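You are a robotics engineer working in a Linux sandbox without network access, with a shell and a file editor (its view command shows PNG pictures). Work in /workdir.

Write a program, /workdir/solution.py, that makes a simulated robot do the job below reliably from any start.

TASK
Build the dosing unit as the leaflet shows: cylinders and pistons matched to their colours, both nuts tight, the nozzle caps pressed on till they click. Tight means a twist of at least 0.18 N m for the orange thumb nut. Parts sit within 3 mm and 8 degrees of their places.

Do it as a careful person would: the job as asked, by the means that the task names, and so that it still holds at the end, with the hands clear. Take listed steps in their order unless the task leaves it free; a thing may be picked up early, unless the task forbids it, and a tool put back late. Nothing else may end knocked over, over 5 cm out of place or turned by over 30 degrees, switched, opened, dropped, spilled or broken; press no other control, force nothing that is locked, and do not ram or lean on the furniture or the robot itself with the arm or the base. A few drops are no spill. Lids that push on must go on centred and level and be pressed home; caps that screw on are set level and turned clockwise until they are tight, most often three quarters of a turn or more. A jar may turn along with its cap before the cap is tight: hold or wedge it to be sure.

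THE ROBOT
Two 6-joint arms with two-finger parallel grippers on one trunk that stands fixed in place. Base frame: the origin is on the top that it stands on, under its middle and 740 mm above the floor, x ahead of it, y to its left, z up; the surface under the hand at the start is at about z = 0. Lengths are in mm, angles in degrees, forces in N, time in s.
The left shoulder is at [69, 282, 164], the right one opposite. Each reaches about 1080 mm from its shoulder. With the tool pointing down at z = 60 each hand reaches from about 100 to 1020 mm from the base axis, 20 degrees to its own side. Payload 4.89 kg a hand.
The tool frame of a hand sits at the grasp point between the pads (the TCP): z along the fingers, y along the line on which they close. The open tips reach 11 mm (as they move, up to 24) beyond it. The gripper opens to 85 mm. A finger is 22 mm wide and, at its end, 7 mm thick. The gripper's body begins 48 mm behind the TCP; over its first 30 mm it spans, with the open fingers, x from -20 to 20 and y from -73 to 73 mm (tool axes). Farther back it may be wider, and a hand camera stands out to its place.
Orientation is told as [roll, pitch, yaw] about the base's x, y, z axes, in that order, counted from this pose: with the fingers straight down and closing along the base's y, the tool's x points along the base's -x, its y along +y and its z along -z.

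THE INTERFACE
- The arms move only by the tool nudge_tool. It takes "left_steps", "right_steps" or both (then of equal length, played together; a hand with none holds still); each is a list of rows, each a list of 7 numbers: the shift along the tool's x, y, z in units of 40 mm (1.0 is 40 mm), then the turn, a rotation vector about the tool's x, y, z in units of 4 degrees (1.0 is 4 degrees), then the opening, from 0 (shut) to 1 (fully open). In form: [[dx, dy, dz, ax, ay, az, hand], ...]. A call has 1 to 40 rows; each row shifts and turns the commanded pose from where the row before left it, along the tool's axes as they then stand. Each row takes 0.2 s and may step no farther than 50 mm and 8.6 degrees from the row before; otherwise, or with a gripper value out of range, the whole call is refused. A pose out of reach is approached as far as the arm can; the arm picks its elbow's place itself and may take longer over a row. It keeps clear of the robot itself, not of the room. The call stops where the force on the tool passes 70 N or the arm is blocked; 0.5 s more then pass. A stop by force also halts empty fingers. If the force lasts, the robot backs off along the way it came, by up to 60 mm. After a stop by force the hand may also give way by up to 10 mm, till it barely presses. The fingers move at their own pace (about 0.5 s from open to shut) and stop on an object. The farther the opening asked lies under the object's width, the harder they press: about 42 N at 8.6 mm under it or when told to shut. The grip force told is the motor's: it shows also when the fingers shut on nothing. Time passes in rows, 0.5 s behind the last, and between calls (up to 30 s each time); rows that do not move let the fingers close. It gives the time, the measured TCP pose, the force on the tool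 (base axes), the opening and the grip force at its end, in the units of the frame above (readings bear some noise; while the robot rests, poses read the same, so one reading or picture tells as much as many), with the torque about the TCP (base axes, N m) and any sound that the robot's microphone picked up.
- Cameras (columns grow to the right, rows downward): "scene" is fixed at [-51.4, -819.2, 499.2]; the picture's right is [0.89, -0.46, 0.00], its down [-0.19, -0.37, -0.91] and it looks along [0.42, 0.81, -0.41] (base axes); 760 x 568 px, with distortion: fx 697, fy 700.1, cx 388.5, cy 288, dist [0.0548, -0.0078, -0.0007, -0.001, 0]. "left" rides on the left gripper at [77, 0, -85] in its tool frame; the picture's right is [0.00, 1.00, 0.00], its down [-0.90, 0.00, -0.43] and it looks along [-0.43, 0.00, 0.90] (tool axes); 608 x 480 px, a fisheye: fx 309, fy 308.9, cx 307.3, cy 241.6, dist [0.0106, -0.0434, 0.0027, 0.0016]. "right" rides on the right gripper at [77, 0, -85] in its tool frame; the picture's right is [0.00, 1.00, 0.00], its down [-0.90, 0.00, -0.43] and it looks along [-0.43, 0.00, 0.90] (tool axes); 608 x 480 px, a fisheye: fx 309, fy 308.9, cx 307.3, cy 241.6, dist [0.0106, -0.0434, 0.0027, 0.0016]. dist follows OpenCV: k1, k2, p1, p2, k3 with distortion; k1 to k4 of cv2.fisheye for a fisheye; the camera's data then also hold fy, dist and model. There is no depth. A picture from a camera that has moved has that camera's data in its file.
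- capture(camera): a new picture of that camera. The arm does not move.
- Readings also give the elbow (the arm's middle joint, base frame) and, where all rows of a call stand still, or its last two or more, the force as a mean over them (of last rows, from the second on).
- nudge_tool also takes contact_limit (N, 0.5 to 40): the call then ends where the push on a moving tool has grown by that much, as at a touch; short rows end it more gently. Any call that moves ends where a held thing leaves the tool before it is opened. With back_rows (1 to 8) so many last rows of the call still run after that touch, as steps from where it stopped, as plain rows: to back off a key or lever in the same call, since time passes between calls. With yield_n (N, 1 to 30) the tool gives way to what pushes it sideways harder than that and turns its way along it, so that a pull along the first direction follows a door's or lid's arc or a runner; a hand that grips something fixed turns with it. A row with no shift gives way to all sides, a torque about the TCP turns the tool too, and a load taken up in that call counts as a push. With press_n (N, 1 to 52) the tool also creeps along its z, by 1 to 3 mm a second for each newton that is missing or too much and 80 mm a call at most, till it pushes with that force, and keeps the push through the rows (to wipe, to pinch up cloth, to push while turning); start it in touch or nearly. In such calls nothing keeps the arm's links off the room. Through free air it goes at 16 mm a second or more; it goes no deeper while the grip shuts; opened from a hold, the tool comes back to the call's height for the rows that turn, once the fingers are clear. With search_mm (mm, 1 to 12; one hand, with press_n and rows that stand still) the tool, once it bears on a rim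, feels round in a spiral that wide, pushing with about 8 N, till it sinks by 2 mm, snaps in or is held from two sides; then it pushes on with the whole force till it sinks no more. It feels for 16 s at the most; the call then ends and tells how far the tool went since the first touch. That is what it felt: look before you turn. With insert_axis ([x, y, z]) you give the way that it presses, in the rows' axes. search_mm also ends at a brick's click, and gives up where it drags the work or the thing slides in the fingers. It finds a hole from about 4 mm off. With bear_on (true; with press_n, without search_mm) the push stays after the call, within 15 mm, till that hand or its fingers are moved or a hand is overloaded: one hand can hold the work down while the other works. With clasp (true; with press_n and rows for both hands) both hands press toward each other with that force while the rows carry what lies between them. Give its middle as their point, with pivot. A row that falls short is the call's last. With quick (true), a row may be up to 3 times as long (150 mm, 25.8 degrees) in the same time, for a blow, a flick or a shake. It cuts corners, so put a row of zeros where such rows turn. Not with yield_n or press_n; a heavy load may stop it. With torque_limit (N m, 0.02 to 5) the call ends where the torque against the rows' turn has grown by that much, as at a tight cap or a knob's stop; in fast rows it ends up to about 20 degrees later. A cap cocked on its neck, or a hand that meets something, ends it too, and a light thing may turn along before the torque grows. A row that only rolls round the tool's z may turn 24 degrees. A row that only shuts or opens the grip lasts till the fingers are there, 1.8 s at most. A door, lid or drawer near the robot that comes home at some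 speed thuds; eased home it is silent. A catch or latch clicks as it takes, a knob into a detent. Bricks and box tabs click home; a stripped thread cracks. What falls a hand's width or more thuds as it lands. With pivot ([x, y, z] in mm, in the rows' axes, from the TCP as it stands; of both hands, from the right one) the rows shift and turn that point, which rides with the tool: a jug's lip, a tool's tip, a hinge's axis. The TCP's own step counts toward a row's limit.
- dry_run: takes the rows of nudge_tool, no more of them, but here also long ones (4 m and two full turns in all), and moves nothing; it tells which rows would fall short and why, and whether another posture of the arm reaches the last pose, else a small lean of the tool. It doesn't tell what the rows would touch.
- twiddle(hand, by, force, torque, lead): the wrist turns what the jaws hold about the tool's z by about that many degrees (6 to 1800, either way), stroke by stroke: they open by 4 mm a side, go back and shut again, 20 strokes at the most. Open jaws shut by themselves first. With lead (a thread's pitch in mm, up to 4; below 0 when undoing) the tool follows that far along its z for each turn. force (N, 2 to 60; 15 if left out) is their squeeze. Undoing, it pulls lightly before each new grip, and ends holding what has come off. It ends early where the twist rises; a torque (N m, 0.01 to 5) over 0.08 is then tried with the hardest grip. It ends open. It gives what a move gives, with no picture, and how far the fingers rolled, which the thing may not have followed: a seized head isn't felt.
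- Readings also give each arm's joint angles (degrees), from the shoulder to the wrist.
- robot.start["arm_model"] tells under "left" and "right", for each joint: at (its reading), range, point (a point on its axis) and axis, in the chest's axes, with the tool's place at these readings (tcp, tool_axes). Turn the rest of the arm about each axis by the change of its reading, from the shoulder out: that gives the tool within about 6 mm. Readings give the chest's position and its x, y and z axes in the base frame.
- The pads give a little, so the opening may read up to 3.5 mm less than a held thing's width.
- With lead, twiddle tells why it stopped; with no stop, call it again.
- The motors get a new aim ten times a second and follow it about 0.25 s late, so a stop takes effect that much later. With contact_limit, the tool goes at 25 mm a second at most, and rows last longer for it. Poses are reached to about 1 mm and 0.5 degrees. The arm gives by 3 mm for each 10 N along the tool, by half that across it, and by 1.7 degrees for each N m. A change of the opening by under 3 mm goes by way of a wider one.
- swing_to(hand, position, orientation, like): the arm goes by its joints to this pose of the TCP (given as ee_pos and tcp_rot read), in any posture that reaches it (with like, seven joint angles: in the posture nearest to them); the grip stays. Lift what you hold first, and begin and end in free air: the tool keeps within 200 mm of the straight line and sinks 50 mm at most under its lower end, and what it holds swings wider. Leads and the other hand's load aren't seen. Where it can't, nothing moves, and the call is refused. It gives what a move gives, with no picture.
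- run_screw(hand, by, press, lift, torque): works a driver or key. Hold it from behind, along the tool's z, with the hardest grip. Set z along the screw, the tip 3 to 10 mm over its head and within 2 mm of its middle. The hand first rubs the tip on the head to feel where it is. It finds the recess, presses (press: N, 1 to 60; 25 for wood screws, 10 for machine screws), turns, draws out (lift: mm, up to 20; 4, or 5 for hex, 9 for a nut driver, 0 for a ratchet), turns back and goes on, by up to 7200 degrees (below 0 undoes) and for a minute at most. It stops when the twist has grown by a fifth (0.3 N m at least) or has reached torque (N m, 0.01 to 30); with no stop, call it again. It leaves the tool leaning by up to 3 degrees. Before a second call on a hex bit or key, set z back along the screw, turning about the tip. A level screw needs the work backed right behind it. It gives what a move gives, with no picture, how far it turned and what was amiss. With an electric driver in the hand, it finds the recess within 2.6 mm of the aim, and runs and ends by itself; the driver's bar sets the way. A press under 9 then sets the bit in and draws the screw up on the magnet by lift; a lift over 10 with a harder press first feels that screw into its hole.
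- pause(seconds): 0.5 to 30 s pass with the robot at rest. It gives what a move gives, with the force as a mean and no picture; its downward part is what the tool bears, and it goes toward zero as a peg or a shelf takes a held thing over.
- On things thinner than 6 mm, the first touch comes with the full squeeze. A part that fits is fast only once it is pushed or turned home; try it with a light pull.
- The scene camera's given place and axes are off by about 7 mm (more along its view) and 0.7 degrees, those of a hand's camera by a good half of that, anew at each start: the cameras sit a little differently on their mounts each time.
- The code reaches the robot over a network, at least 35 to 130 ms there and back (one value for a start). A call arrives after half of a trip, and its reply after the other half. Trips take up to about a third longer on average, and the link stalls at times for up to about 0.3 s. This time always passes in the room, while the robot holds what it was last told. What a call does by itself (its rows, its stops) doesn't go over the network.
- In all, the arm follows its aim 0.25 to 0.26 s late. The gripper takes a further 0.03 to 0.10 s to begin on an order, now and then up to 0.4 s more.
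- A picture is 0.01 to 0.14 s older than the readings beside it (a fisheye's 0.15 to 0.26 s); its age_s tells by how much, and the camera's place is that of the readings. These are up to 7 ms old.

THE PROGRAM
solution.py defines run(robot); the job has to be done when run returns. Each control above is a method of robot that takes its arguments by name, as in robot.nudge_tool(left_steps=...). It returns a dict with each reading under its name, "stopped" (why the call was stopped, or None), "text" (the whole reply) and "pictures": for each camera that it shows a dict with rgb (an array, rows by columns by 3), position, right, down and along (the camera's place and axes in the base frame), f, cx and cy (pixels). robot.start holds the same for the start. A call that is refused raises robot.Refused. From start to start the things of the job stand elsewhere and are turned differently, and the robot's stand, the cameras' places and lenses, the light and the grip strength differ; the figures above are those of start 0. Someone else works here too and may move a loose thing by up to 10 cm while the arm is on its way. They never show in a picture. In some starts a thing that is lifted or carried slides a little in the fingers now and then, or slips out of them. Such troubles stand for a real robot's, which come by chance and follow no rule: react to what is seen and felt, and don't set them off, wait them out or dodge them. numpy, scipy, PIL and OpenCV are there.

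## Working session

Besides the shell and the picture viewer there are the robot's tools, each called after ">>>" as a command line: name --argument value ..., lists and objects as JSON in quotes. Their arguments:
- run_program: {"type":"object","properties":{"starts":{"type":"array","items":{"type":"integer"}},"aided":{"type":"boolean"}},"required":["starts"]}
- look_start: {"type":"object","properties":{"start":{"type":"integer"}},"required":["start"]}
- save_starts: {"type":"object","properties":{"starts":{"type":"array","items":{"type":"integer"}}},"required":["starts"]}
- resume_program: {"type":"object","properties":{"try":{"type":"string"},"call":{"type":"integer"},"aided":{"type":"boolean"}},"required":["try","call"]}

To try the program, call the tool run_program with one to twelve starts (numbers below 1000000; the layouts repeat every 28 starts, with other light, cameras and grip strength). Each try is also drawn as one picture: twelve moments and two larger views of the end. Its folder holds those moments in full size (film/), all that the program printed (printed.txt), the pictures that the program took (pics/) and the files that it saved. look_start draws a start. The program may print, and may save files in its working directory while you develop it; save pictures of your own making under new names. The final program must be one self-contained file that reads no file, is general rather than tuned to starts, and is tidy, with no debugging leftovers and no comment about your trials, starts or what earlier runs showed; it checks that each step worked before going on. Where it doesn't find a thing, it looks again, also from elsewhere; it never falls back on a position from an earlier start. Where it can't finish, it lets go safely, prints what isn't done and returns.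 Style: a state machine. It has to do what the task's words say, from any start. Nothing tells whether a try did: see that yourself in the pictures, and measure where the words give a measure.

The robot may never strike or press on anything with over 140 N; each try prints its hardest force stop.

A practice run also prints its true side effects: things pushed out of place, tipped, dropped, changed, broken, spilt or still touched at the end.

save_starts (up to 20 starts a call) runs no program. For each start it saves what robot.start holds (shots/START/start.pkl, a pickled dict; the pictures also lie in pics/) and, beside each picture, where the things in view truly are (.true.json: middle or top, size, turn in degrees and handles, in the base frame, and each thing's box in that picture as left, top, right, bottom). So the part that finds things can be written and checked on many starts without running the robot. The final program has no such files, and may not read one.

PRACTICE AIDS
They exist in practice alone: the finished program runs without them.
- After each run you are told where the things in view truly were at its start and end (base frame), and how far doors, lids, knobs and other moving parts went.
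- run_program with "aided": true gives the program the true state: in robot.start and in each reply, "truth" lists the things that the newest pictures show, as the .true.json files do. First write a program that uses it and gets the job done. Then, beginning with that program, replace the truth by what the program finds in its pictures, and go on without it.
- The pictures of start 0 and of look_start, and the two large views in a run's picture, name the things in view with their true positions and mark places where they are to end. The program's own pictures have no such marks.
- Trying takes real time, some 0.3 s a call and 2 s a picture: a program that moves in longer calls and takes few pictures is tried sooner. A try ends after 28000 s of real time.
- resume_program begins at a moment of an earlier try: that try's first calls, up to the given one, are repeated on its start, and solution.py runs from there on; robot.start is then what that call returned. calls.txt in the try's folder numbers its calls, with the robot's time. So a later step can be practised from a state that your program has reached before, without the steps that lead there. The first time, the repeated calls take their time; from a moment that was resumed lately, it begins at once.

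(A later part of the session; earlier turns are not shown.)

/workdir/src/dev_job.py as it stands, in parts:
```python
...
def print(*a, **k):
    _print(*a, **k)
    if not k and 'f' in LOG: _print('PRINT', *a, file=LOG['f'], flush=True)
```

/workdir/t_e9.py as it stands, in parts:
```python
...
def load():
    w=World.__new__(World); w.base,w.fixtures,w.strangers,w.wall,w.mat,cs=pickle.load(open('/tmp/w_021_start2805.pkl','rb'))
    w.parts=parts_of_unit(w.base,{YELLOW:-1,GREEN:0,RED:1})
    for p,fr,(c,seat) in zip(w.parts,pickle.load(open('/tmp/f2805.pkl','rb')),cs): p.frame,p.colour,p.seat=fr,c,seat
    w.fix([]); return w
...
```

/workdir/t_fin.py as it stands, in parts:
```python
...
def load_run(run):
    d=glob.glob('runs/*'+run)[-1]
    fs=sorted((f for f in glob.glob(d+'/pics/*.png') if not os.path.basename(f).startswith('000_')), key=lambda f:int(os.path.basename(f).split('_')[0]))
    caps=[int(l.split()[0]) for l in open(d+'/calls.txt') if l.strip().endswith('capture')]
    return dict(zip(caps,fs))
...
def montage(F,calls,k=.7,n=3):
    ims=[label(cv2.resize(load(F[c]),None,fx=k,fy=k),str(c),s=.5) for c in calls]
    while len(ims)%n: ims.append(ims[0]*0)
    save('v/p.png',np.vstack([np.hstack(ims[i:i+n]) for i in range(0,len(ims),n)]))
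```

>>> run_program --starts '[4059,4033,4036,4039,4042,4045,4048,4051,4054,4057]'

```text
start 4059: the program ran to its end; ended at 1198 s after 388 calls; force stops 0; side effects: none; picture: runs/029_start4059/film.png
truly, at the start (base frame, mm): red pump cylinder middle [285.0, 116.0, 28.0], turned 128.0 degrees; red piston middle [236.0, -313.0, 36.0], turned -18.0 degrees; filling nozzle middle [201.0, -432.0, 8.0], turned -137.0 degrees; green pump cylinder middle [272.0, -45.0, 28.0], turned -78.0 degrees; green piston middle [265.0, -188.0, 36.0], turned -133.0 degrees; filling nozzle middle [447.0, -405.0, 8.0], turned 16.0 degrees; yellow pump cylinder middle [97.0, -21.0, 28.0], turned -130.0 degrees; yellow piston middle [133.0, -141.0, 36.0], turned 67.0 degrees; filling nozzle middle [94.0, -251.0, 8.0], turned -110.0 degrees; black drive bar middle [212.0, -50.0, 16.0], turned -90.0 degrees; purple nozzle cap middle [117.0, 32.0, 8.0], turned 106.0 degrees; purple nozzle cap middle [193.0, -322.0, 8.0], turned 37.0 degrees; purple nozzle cap middle [159.0, -68.0, 8.0], turned 60.0 degrees; orange thumb nut middle [230.0, 137.0, 9.0], turned -160.0 degrees; orange thumb nut middle [381.0, 46.0, 9.0], turned -8.0 degrees; leaflet middle [568.0, -144.0, 133.0], turned -92.0 degrees
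truly, at the end (base frame, mm): red pump cylinder middle [375.0, -56.0, 40.0], turned 113.0 degrees; red piston middle [375.0, -55.0, 58.0], turned 13.0 degrees; filling nozzle middle [307.0, -164.0, 62.0], turned 9.0 degrees; green pump cylinder middle [375.0, -110.0, 40.0], turned -63.0 degrees; green piston middle [375.0, -110.0, 58.0], turned -135.0 degrees; filling nozzle middle [307.0, -56.0, 62.0], turned 96.0 degrees; yellow pump cylinder middle [375.0, -163.0, 40.0], turned -95.0 degrees; yellow piston middle [375.0, -163.0, 58.0], turned 21.0 degrees; filling nozzle middle [307.0, -110.0, 62.0], turned 5.0 degrees; black drive bar middle [375.0, -110.0, 91.0], turned -90.0 degrees; purple nozzle cap middle [307.0, -164.0, 90.0], turned 76.0 degrees; purple nozzle cap middle [307.0, -56.0, 90.0], turned 53.0 degrees; purple nozzle cap middle [307.0, -110.0, 90.0], turned -32.0 degrees; orange thumb nut middle [375.0, -208.0, 104.0], turned 110.0 degrees; orange thumb nut middle [375.0, -12.0, 104.0], turned -175.0 degrees; worn roller middle [377.0, -520.0, 11.0], turned 90.0 degrees
transfer: the left arm did not get through: stopped in row 10 (left hand): the held thing left the tool; the commanded pose is now the measured one
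transfer: the right arm did not get through: stopped in row 25 (right hand): the held thing left the tool; the commanded pose is now the measured one
transfer: the right arm did not get through: stopped in row 9 (right hand): the held thing left the tool; the commanded pose is now the measured one
no grip was found for the cap
no grip was found for the cap
no grip was found for the cap
The dosing unit is built.

start 4033: the program ran to its end; ended at 1002 s after 320 calls; force stops 0; side effects: none; picture: runs/029_start4033/film.png
truly, at the start (base frame, mm): red pump cylinder middle [484.0, 164.0, 28.0], turned -69.0 degrees; red piston middle [496.0, -188.0, 36.0], turned -127.0 degrees; filling nozzle middle [305.0, -34.0, 8.0], turned -157.0 degrees; green pump cylinder middle [324.0, 251.0, 28.0], turned 124.0 degrees; green piston middle [484.0, -295.0, 36.0], turned -91.0 degrees; filling nozzle middle [205.0, 69.0, 8.0], turned 67.0 degrees; yellow pump cylinder middle [398.0, 105.0, 28.0], turned 73.0 degrees; yellow piston middle [494.0, 44.0, 36.0], turned -138.0 degrees; filling nozzle middle [492.0, -88.0, 8.0], turned -163.0 degrees; black drive bar middle [275.0, -13.0, 16.0], turned -86.0 degrees; purple nozzle cap middle [132.0, -193.0, 8.0], turned 10.0 degrees; purple nozzle cap middle [306.0, -204.0, 8.0], turned 112.0 degrees; purple nozzle cap middle [218.0, -208.0, 8.0], turned 176.0 degrees; orange thumb nut middle [598.0, 192.0, 9.0], turned 77.0 degrees; orange thumb nut middle [478.0, 259.0, 9.0], turned 129.0 degrees; leaflet middle [636.0, -60.0, 133.0], turned -90.0 degrees
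truly, at the end (base frame, mm): red pump cylinder middle [426.0, -6.0, 40.0], turned -100.0 degrees; red piston middle [426.0, -6.0, 58.0], turned -114.0 degrees; filling nozzle middle [357.0, -114.0, 62.0], turned 131.0 degrees; green pump cylinder middle [426.0, -60.0, 40.0], turned 78.0 degrees; green piston middle [425.0, -60.0, 58.0], turned -61.0 degrees; filling nozzle middle [357.0, -6.0, 62.0], turned 88.0 degrees; yellow pump cylinder middle [425.0, -115.0, 40.0], turned 59.0 degrees; yellow piston middle [425.0, -114.0, 58.0], turned -149.0 degrees; filling nozzle middle [357.0, -60.0, 62.0], turned -141.0 degrees; black drive bar middle [425.0, -60.0, 91.0], turned -90.0 degrees; purple nozzle cap middle [357.0, -60.0, 90.0], turned -5.0 degrees; purple nozzle cap middle [357.0, -6.0, 90.0], turned 143.0 degrees; purple nozzle cap middle [357.0, -114.0, 90.0], turned 172.0 degrees; orange thumb nut middle [425.0, -158.0, 104.0], turned 79.0 degrees; orange thumb nut middle [425.0, 38.0, 104.0], turned 10.0 degrees; worn roller middle [427.0, -470.0, 11.0], turned 90.0 degrees
The dosing unit is built.

start 4036: the program ran to its end; ended at 956 s after 309 calls; force stops 0; side effects: none; picture: runs/029_start4036/film.png
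truly, at the start (base frame, mm): red pump cylinder middle [289.0, 213.0, 28.0], turned 15.0 degrees; red piston middle [395.0, -84.0, 36.0], turned 47.0 degrees; filling nozzle middle [153.0, -190.0, 8.0], turned 158.0 degrees; green pump cylinder middle [102.0, 135.0, 28.0], turned 32.0 degrees; green piston middle [250.0, -101.0, 36.0], turned -22.0 degrees; filling nozzle middle [187.0, -107.0, 8.0], turned 25.0 degrees; yellow pump cylinder middle [358.0, 243.0, 28.0], turned -153.0 degrees; yellow piston middle [466.0, -218.0, 36.0], turned 142.0 degrees; filling nozzle middle [291.0, -153.0, 8.0], turned -179.0 degrees; black drive bar middle [230.0, 126.0, 16.0], turned -88.0 degrees; purple nozzle cap middle [213.0, -200.0, 8.0], turned 128.0 degrees; purple nozzle cap middle [270.0, -238.0, 8.0], turned 2.0 degrees; purple nozzle cap middle [264.0, -44.0, 8.0], turned 10.0 degrees; orange thumb nut middle [340.0, 346.0, 9.0], turned 35.0 degrees; orange thumb nut middle [386.0, 192.0, 9.0], turned 178.0 degrees; leaflet middle [580.0, 77.0, 133.0], turned -91.0 degrees
truly, at the end (base frame, mm): red pump cylinder middle [375.0, 94.0, 40.0], turned -14.0 degrees; red piston middle [375.0, 95.0, 58.0], turned 123.0 degrees; filling nozzle middle [307.0, 94.0, 62.0], turned 147.0 degrees; green pump cylinder middle [375.0, 40.0, 40.0], turned 63.0 degrees; green piston middle [375.0, 40.0, 58.0], turned -25.0 degrees; filling nozzle middle [307.0, 40.0, 62.0], turned 151.0 degrees; yellow pump cylinder middle [375.0, -14.0, 40.0], turned 178.0 degrees; yellow piston middle [375.0, -14.0, 58.0], turned 154.0 degrees; filling nozzle middle [307.0, -13.0, 62.0], turned 132.0 degrees; black drive bar middle [375.0, 40.0, 91.0], turned -90.0 degrees; purple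 nozzle cap middle [307.0, 94.0, 90.0], turned 144.0 degrees; purple nozzle cap middle [307.0, 40.0, 90.0], turned 32.0 degrees; purple nozzle cap middle [307.0, -13.0, 90.0], turned 40.0 degrees; orange thumb nut middle [375.0, -58.0, 104.0], turned -100.0 degrees; orange thumb nut middle [375.0, 138.0, 104.0], turned 15.0 degrees; leaflet middle [586.0, -620.0, 133.0], turned -90.0 degrees
The dosing unit is built.

start 4039: the program ran to its end; ended at 980 s after 319 calls; force stops 0; side effects: none; picture: runs/029_start4039/film.png
truly, at the start (base frame, mm): red pump cylinder middle [614.0, 238.0, 28.0], turned -163.0 degrees; red piston middle [321.0, -360.0, 36.0], turned -3.0 degrees; filling nozzle middle [226.0, -211.0, 8.0], turned -83.0 degrees; green pump cylinder middle [273.0, 173.0, 28.0], turned 173.0 degrees; green piston middle [150.0, -293.0, 36.0], turned -30.0 degrees; filling nozzle middle [306.0, -146.0, 8.0], turned 82.0 degrees; yellow pump cylinder middle [359.0, 190.0, 28.0], turned -169.0 degrees; yellow piston middle [155.0, -119.0, 36.0], turned 163.0 degrees; filling nozzle middle [454.0, -117.0, 8.0], turned 10.0 degrees; black drive bar middle [217.0, -26.0, 16.0], turned -92.0 degrees; purple nozzle cap middle [244.0, -308.0, 8.0], turned 33.0 degrees; purple nozzle cap middle [129.0, 40.0, 8.0], turned -154.0 degrees; purple nozzle cap middle [430.0, -296.0, 8.0], turned 129.0 degrees; orange thumb nut middle [415.0, 213.0, 9.0], turned 167.0 degrees; orange thumb nut middle [428.0, 115.0, 9.0], turned 26.0 degrees; leaflet middle [586.0, -10.0, 133.0], turned -90.0 degrees
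truly, at the end (base frame, mm): red pump cylinder middle [376.0, 43.0, 40.0], turned 167.0 degrees; red piston middle [376.0, 43.0, 58.0], turned 56.0 degrees; filling nozzle middle [308.0, -10.0, 62.0], turned -176.0 degrees; green pump cylinder middle [376.0, -10.0, 40.0], turned 159.0 degrees; green piston middle [376.0, -10.0, 58.0], turned -65.0 degrees; filling nozzle middle [307.0, -64.0, 62.0], turned 158.0 degrees; yellow pump cylinder middle [375.0, -64.0, 40.0], turned 161.0 degrees; yellow piston middle [375.0, -64.0, 58.0], turned 151.0 degrees; filling nozzle middle [307.0, 44.0, 62.0], turned 110.0 degrees; black drive bar middle [375.0, -10.0, 91.0], turned -90.0 degrees; purple nozzle cap middle [307.0, -64.0, 90.0], turned 47.0 degrees; purple nozzle cap middle [308.0, -10.0, 90.0], turned 177.0 degrees; purple nozzle cap middle [307.0, 44.0, 90.0], turned 174.0 degrees; orange thumb nut middle [375.0, -108.0, 104.0], turned 64.0 degrees; orange thumb nut middle [375.0, 88.0, 104.0], turned -94.0 degrees; steel rotor middle [437.0, -500.0, 19.0], turned 90.0 degrees
The dosing unit is built.

start 4042: the program ran to its end; ended at 1004 s after 326 calls; force stops 0; side effects: none; picture: runs/029_start4042/film.png
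truly, at the start (base frame, mm): red pump cylinder middle [385.0, 116.0, 28.0], turned -141.0 degrees; red piston middle [500.0, -179.0, 36.0], turned 169.0 degrees; filling nozzle middle [306.0, -213.0, 8.0], turned 0.0 degrees; green pump cylinder middle [206.0, 79.0, 28.0], turned -78.0 degrees; green piston middle [494.0, -286.0, 36.0], turned -11.0 degrees; filling nozzle middle [230.0, -129.0, 8.0], turned -91.0 degrees; yellow pump cylinder middle [369.0, 222.0, 28.0], turned -20.0 degrees; yellow piston middle [252.0, -312.0, 36.0], turned 170.0 degrees; filling nozzle middle [327.0, -35.0, 8.0], turned -164.0 degrees; black drive bar middle [270.0, 11.0, 16.0], turned -91.0 degrees; purple nozzle cap middle [473.0, 93.0, 8.0], turned 47.0 degrees; purple nozzle cap middle [513.0, -108.0, 8.0], turned -118.0 degrees; purple nozzle cap middle [162.0, -205.0, 8.0], turned -78.0 degrees; orange thumb nut middle [503.0, -31.0, 9.0], turned 33.0 degrees; orange thumb nut middle [582.0, 215.0, 9.0], turned -114.0 degrees; leaflet middle [636.0, -60.0, 133.0], turned -90.0 degrees
truly, at the end (base frame, mm): red pump cylinder middle [425.0, -6.0, 40.0], turned -156.0 degrees; red piston middle [426.0, -5.0, 58.0], turned -177.0 degrees; filling nozzle middle [357.0, -61.0, 62.0], turned 178.0 degrees; green pump cylinder middle [425.0, -59.0, 40.0], turned -79.0 degrees; green piston middle [425.0, -59.0, 58.0], turned 20.0 degrees; filling nozzle middle [357.0, -6.0, 62.0], turned 105.0 degrees; yellow pump cylinder middle [425.0, -114.0, 40.0], turned -50.0 degrees; yellow piston middle [425.0, -113.0, 58.0], turned -160.0 degrees; filling nozzle middle [357.0, -114.0, 62.0], turned -160.0 degrees; black drive bar middle [425.0, -60.0, 91.0], turned -90.0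 degrees; purple nozzle cap middle [357.0, -61.0, 90.0], turned 2.0 degrees; purple nozzle cap middle [357.0, -114.0, 90.0], turned -25.0 degrees; purple nozzle cap middle [357.0, -6.0, 90.0], turned -78.0 degrees; orange thumb nut middle [425.0, 38.0, 104.0], turned -51.0 degrees; orange thumb nut middle [425.0, -158.0, 104.0], turned 72.0 degrees; worn roller middle [427.0, -470.0, 11.0], turned 90.0 degrees
The dosing unit is built.

start 4045: the program ran to its end; ended at 945 s after 287 calls; force stops 0; side effects: none; picture: runs/029_start4045/film.png
truly, at the start (base frame, mm): red pump cylinder middle [549.0, 200.0, 28.0], turned 63.0 degrees; red piston middle [235.0, -297.0, 36.0], turned 14.0 degrees; filling nozzle middle [448.0, -397.0, 8.0], turned 168.0 degrees; green pump cylinder middle [114.0, 33.0, 28.0], turned 114.0 degrees; green piston middle [74.0, -277.0, 10.0], turned 23.0 degrees; filling nozzle middle [160.0, -243.0, 8.0], turned 139.0 degrees; yellow pump cylinder middle [358.0, 259.0, 28.0], turned 109.0 degrees; yellow piston middle [430.0, -254.0, 36.0], turned 157.0 degrees; filling nozzle middle [179.0, -168.0, 8.0], turned 177.0 degrees; black drive bar middle [254.0, 5.0, 16.0], turned -108.0 degrees; purple nozzle cap middle [140.0, -77.0, 8.0], turned 50.0 degrees; purple nozzle cap middle [441.0, -196.0, 8.0], turned -74.0 degrees; purple nozzle cap middle [173.0, 20.0, 8.0], turned 154.0 degrees; orange thumb nut middle [200.0, 199.0, 9.0], turned -119.0 degrees; orange thumb nut middle [439.0, -105.0, 9.0], turned -124.0 degrees; leaflet middle [586.0, -110.0, 133.0], turned -90.0 degrees
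truly, at the end (base frame, mm): red pump cylinder middle [375.0, -56.0, 40.0], turned 33.0 degrees; red piston middle [375.0, -56.0, 58.0], turned 29.0 degrees; filling nozzle middle [307.0, -110.0, 62.0], turned 13.0 degrees; green pump cylinder middle [375.0, -110.0, 40.0], turned -156.0 degrees; green piston middle [376.0, -111.0, 58.0], turned 123.0 degrees; filling nozzle middle [307.0, -164.0, 62.0], turned 11.0 degrees; yellow pump cylinder middle [375.0, -164.0, 40.0], turned 64.0 degrees; yellow piston middle [375.0, -164.0, 58.0], turned 172.0 degrees; filling nozzle middle [307.0, -56.0, 62.0], turned 24.0 degrees; black drive bar middle [375.0, -110.0, 91.0], turned -90.0 degrees; purple nozzle cap middle [307.0, -110.0, 90.0], turned 19.0 degrees; purple nozzle cap middle [307.0, -56.0, 90.0], turned -74.0 degrees; purple nozzle cap middle [307.0, -164.0, 90.0], turned 154.0 degrees; orange thumb nut middle [375.0, -208.0, 104.0], turned 167.0 degrees; orange thumb nut middle [375.0, -12.0, 104.0], turned -65.0 degrees; worn roller middle [377.0, -520.0, 11.0], turned 90.0 degrees
The dosing unit is built.

start 4048: the program ran to its end; ended at 1031 s after 335 calls; force stops 0; side effects: none; picture: runs/029_start4048/film.png
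truly, at the start (base frame, mm): red pump cylinder middle [440.0, 118.0, 28.0], turned -75.0 degrees; red piston middle [214.0, -375.0, 36.0], turned 109.0 degrees; filling nozzle middle [566.0, -334.0, 8.0], turned 130.0 degrees; green pump cylinder middle [617.0, 253.0, 28.0], turned -19.0 degrees; green piston middle [284.0, -358.0, 36.0], turned -151.0 degrees; filling nozzle middle [214.0, -128.0, 8.0], turned -71.0 degrees; yellow pump cylinder middle [494.0, 260.0, 28.0], turned -51.0 degrees; yellow piston middle [141.0, 20.0, 36.0], turned -14.0 degrees; filling nozzle middle [506.0, -103.0, 8.0], turned 57.0 degrees; black drive bar middle [256.0, 42.0, 16.0], turned -104.0 degrees; purple nozzle cap middle [272.0, -109.0, 8.0], turned 100.0 degrees; purple nozzle cap middle [474.0, -202.0, 8.0], turned 176.0 degrees; purple nozzle cap middle [251.0, -178.0, 8.0], turned -139.0 degrees; orange thumb nut middle [330.0, 150.0, 9.0], turned 163.0 degrees; orange thumb nut middle [420.0, 230.0, 9.0], turned -97.0 degrees; leaflet middle [636.0, -60.0, 133.0], turned -90.0 degrees
truly, at the end (base frame, mm): red pump cylinder middle [425.0, -7.0, 40.0], turned -104.0 degrees; red piston middle [425.0, -7.0, 58.0], turned -55.0 degrees; filling nozzle middle [357.0, -6.0, 62.0], turned 12.0 degrees; green pump cylinder middle [425.0, -60.0, 40.0], turned -64.0 degrees; green piston middle [425.0, -61.0, 58.0], turned -106.0 degrees; filling nozzle middle [357.0, -113.0, 62.0], turned 32.0 degrees; yellow pump cylinder middle [425.0, -114.0, 40.0], turned -95.0 degrees; yellow piston middle [425.0, -114.0, 58.0], turned 3.0 degrees; filling nozzle middle [357.0, -60.0, 62.0], turned 12.0 degrees; black drive bar middle [425.0, -60.0, 91.0], turned -90.0 degrees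; purple nozzle cap middle [357.0, -113.0, 90.0], turned 101.0 degrees; purple nozzle cap middle [357.0, -60.0, 90.0], turned -154.0 degrees; purple nozzle cap middle [357.0, -6.0, 90.0], turned -124.0 degrees; orange thumb nut middle [425.0, -158.0, 104.0], turned 75.0 degrees; orange thumb nut middle [425.0, 38.0, 104.0], turned 159.0 degrees; worn roller middle [427.0, -470.0, 11.0], turned 90.0 degrees
The dosing unit is built.

start 4051: the program ran to its end; ended at 989 s after 316 calls; force stops 0; side effects: none; picture: runs/029_start4051/film.png
truly, at the start (base frame, mm): red pump cylinder middle [458.0, 217.0, 28.0], turned -16.0 degrees; red piston middle [234.0, -302.0, 36.0], turned 106.0 degrees; filling nozzle middle [439.0, -359.0, 8.0], turned 48.0 degrees; green pump cylinder middle [517.0, 136.0, 28.0], turned 50.0 degrees; filling nozzle middle [220.0, -396.0, 8.0], turned 39.0 degrees; yellow pump cylinder middle [450.0, -99.0, 28.0], turned -89.0 degrees; yellow piston middle [443.0, -225.0, 36.0], turned 80.0 degrees; filling nozzle middle [244.0, -236.0, 8.0], turned -1.0 degrees; black drive bar middle [172.0, -92.0, 16.0], turned -88.0 degrees; purple nozzle cap middle [509.0, -431.0, 8.0], turned -35.0 degrees; purple nozzle cap middle [454.0, -277.0, 8.0], turned 108.0 degrees; purple nozzle cap middle [232.0, -146.0, 8.0], turned 21.0 degrees; orange thumb nut middle [386.0, 39.0, 9.0], turned -80.0 degrees; orange thumb nut middle [436.0, 1.0, 9.0], turned 111.0 degrees; leaflet middle [586.0, -160.0, 133.0], turned -90.0 degrees; grey parts block middle [347.0, -400.0, 14.0], turned -90.0 degrees
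truly, at the end (base frame, mm): red pump cylinder middle [375.0, -106.0, 40.0], turned -44.0 degrees; red piston middle [376.0, -105.0, 58.0], turned 121.0 degrees; filling nozzle middle [307.0, -160.0, 62.0], turned 61.0 degrees; green pump cylinder middle [375.0, -161.0, 40.0], turned 21.0 degrees; green piston middle [375.0, -160.0, 58.0], turned -35.0 degrees; filling nozzle middle [307.0, -106.0, 62.0], turned 15.0 degrees; yellow pump cylinder middle [374.0, -213.0, 40.0], turned -75.0 degrees; yellow piston middle [375.0, -213.0, 58.0], turned 79.0 degrees; filling nozzle middle [307.0, -214.0, 62.0], turned -161.0 degrees; black drive bar middle [375.0, -160.0, 91.0], turned -90.0 degrees; purple nozzle cap middle [307.0, -160.0, 90.0], turned 70.0 degrees; purple nozzle cap middle [307.0, -214.0, 90.0], turned 93.0 degrees; purple nozzle cap middle [307.0, -106.0, 90.0], turned 14.0 degrees; orange thumb nut middle [375.0, -258.0, 104.0], turned -164.0 degrees; orange thumb nut middle [375.0, -62.0, 104.0], turned 9.0 degrees; roller middle [417.0, -510.0, 11.0], turned 90.0 degrees
The dosing unit is built.

start 4054: the program ran to its end; ended at 995 s after 321 calls; force stops 0; side effects: none; picture: runs/029_start4054/film.png
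truly, at the start (base frame, mm): red pump cylinder middle [373.0, 59.0, 28.0], turned -169.0 degrees; red piston middle [470.0, -122.0, 36.0], turned 8.0 degrees; filling nozzle middle [162.0, -41.0, 8.0], turned -30.0 degrees; green pump cylinder middle [456.0, 128.0, 28.0], turned 149.0 degrees; green piston middle [502.0, -196.0, 36.0], turned -99.0 degrees; filling nozzle middle [576.0, -376.0, 8.0], turned -71.0 degrees; yellow pump cylinder middle [478.0, 51.0, 28.0], turned 82.0 degrees; yellow piston middle [482.0, -276.0, 36.0], turned -85.0 degrees; filling nozzle middle [544.0, -367.0, 8.0], turned -28.0 degrees; black drive bar middle [271.0, -50.0, 16.0], turned -74.0 degrees; purple nozzle cap middle [250.0, -239.0, 8.0], turned -54.0 degrees; purple nozzle cap middle [307.0, -392.0, 8.0], turned -88.0 degrees; purple nozzle cap middle [198.0, -203.0, 8.0], turned 137.0 degrees; orange thumb nut middle [525.0, 228.0, 9.0], turned -92.0 degrees; orange thumb nut middle [232.0, 152.0, 9.0], turned -91.0 degrees; leaflet middle [634.0, -98.0, 133.0], turned -90.0 degrees
truly, at the end (base frame, mm): red pump cylinder middle [425.0, -56.0, 40.0], turned -174.0 degrees; red piston middle [425.0, -56.0, 58.0], turned 22.0 degrees; filling nozzle middle [356.0, -110.0, 62.0], turned 50.0 degrees; green pump cylinder middle [425.0, -109.0, 40.0], turned 118.0 degrees; green piston middle [425.0, -110.0, 58.0], turned -84.0 degrees; filling nozzle middle [357.0, -164.0, 62.0], turned -33.0 degrees; yellow pump cylinder middle [425.0, -164.0, 40.0], turned 67.0 degrees; yellow piston middle [425.0, -164.0, 58.0], turned -68.0 degrees; filling nozzle middle [357.0, -56.0, 62.0], turned -109.0 degrees; black drive bar middle [425.0, -110.0, 91.0], turned -90.0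 degrees; purple nozzle cap middle [357.0, -56.0, 90.0], turned -54.0 degrees; purple nozzle cap middle [357.0, -164.0, 90.0], turned -59.0 degrees; purple nozzle cap middle [356.0, -110.0, 90.0], turned 122.0 degrees; orange thumb nut middle [425.0, -208.0, 104.0], turned 152.0 degrees; orange thumb nut middle [425.0, -12.0, 104.0], turned 180.0 degrees; worn roller middle [427.0, -520.0, 11.0], turned 90.0 degrees
the red cylinder is not where it was seen
The dosing unit is built.

start 4057: the program ran to its end; ended at 1028 s after 320 calls; force stops 0; side effects: none; picture: runs/029_start4057/film.png
truly, at the start (base frame, mm): red pump cylinder middle [480.0, 117.0, 28.0], turned 119.0 degrees; red piston middle [481.0, -226.0, 36.0], turned 25.0 degrees; filling nozzle middle [293.0, -85.0, 8.0], turned 107.0 degrees; green pump cylinder middle [430.0, 213.0, 28.0], turned 155.0 degrees; green piston middle [485.0, -95.0, 36.0], turned 82.0 degrees; filling nozzle middle [322.0, 23.0, 8.0], turned 12.0 degrees; yellow pump cylinder middle [476.0, -30.0, 28.0], turned -4.0 degrees; yellow piston middle [243.0, -154.0, 36.0], turned -134.0 degrees; filling nozzle middle [370.0, -84.0, 8.0], turned -79.0 degrees; black drive bar middle [236.0, 61.0, 16.0], turned -105.0 degrees; purple nozzle cap middle [406.0, 269.0, 8.0], turned 87.0 degrees; purple nozzle cap middle [325.0, -233.0, 8.0], turned -19.0 degrees; purple nozzle cap middle [319.0, -269.0, 8.0], turned -81.0 degrees; orange thumb nut middle [503.0, 373.0, 9.0], turned 19.0 degrees; orange thumb nut middle [438.0, 334.0, 9.0], turned 89.0 degrees; leaflet middle [619.0, 3.0, 133.0], turned -90.0 degrees
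truly, at the end (base frame, mm): red pump cylinder middle [426.0, 94.0, 40.0], turned 89.0 degrees; red piston middle [426.0, 94.0, 58.0], turned 56.0 degrees; filling nozzle middle [357.0, 40.0, 62.0], turned 154.0 degrees; green pump cylinder middle [425.0, 40.0, 40.0], turned 140.0 degrees; green piston middle [425.0, 40.0, 58.0], turned 100.0 degrees; filling nozzle middle [357.0, -14.0, 62.0], turned -130.0 degrees; yellow pump cylinder middle [425.0, -14.0, 40.0], turned 11.0 degrees; yellow piston middle [425.0, -14.0, 58.0], turned -136.0 degrees; filling nozzle middle [357.0, 94.0, 62.0], turned 168.0 degrees; black drive bar middle [425.0, 40.0, 91.0], turned -90.0 degrees; purple nozzle cap middle [357.0, 94.0, 90.0], turned 56.0 degrees; purple nozzle cap middle [357.0, -14.0, 90.0], turned 10.0 degrees; purple nozzle cap middle [357.0, 40.0, 90.0], turned -81.0 degrees; orange thumb nut middle [425.0, -58.0, 104.0], turned -109.0 degrees; orange thumb nut middle [425.0, 138.0, 104.0], turned -30.0 degrees; blue rotor disc middle [397.0, -450.0, 4.0], turned 90.0 degrees
the nozzle is not where it was seen
transfer: the left arm did not get through: stopped in row 13 (left hand): the held thing left the tool; the commanded pose is now the measured one
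The dosing unit is built.
```

```bash
cd /workdir && python3 - <<'E'
from t_fin import *
F=load_run('029_start4059')
T={int(l.split()[0]):float(l.split()[1]) for l in open('runs/029_start4059/calls.txt') if l[0].isdigit()}
cs=[c for c in F if c>290]
for c in cs:
    j=json.load(open(F[c][:-3]+'json')); print(c,T[c],F[c][-9:-4],j['position'],end=' | ')
montage(F,cs[-26:-2:2],k=.53,n=4)
E
```

```text
295 967.2 right [284.7, -76.4, 252.7] | 300 976.0 right [288.1, -75.5, 268.6] | 303 985.9 _left [77.4, 55.9, 179.7] | 310 997.4 _left [282.7, -124.5, 244.2] | 317 1008.4 _left [282.5, -123.3, 254.4] | 319 1013.5 _left [280.8, 403.5, 436.2] | 321 1016.1 _left [419.0, 374.6, 436.0] | 323 1019.0 _left [418.0, 144.7, 434.7] | 325 1021.7 _left [236.9, 125.9, 434.0] | 327 1026.7 _left [272.0, 118.0, 434.7] | 330 1033.3 right [277.9, -406.2, 434.1] | 332 1035.8 right [418.6, -375.6, 434.2] | 334 1038.9 right [418.8, -146.0, 434.0] | 336 1041.6 right [237.4, -127.0, 434.1] | 338 1046.5 right [272.8, -119.1, 434.0] | 341 1066.4 _left [227.0, 35.4, 214.1] | 343 1072.8 _left [226.0, -29.8, 213.3] | 345 1077.0 _left [195.3, 2.5, 214.4] | 347 1088.5 _left [226.7, 34.0, 214.6] | 349 1094.9 _left [227.4, -28.7, 214.5] | 351 1099.2 _left [196.1, 1.2, 214.3] | 353 1112.0 _left [227.1, 34.7, 214.7] | 355 1118.4 _left [227.2, -30.0, 214.5] | 357 1122.6 _left [195.2, 1.8, 213.8] | 359 1128.8 _left [112.0, -30.3, 102.6] | 361 1139.2 _left [203.6, 42.7, 180.0] | 363 1146.1 _left [202.1, 75.8, 161.5] | 369 1157.2 _left [372.6, 186.4, 138.7] | 373 1162.4 _left [372.4, 185.2, 162.9] | 375 1167.5 _left [453.0, 170.5, 189.9] | 381 1182.1 _left [189.0, -42.4, 141.0] | 387 1192.7 _left [190.4, -43.6, 149.8] | 
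```

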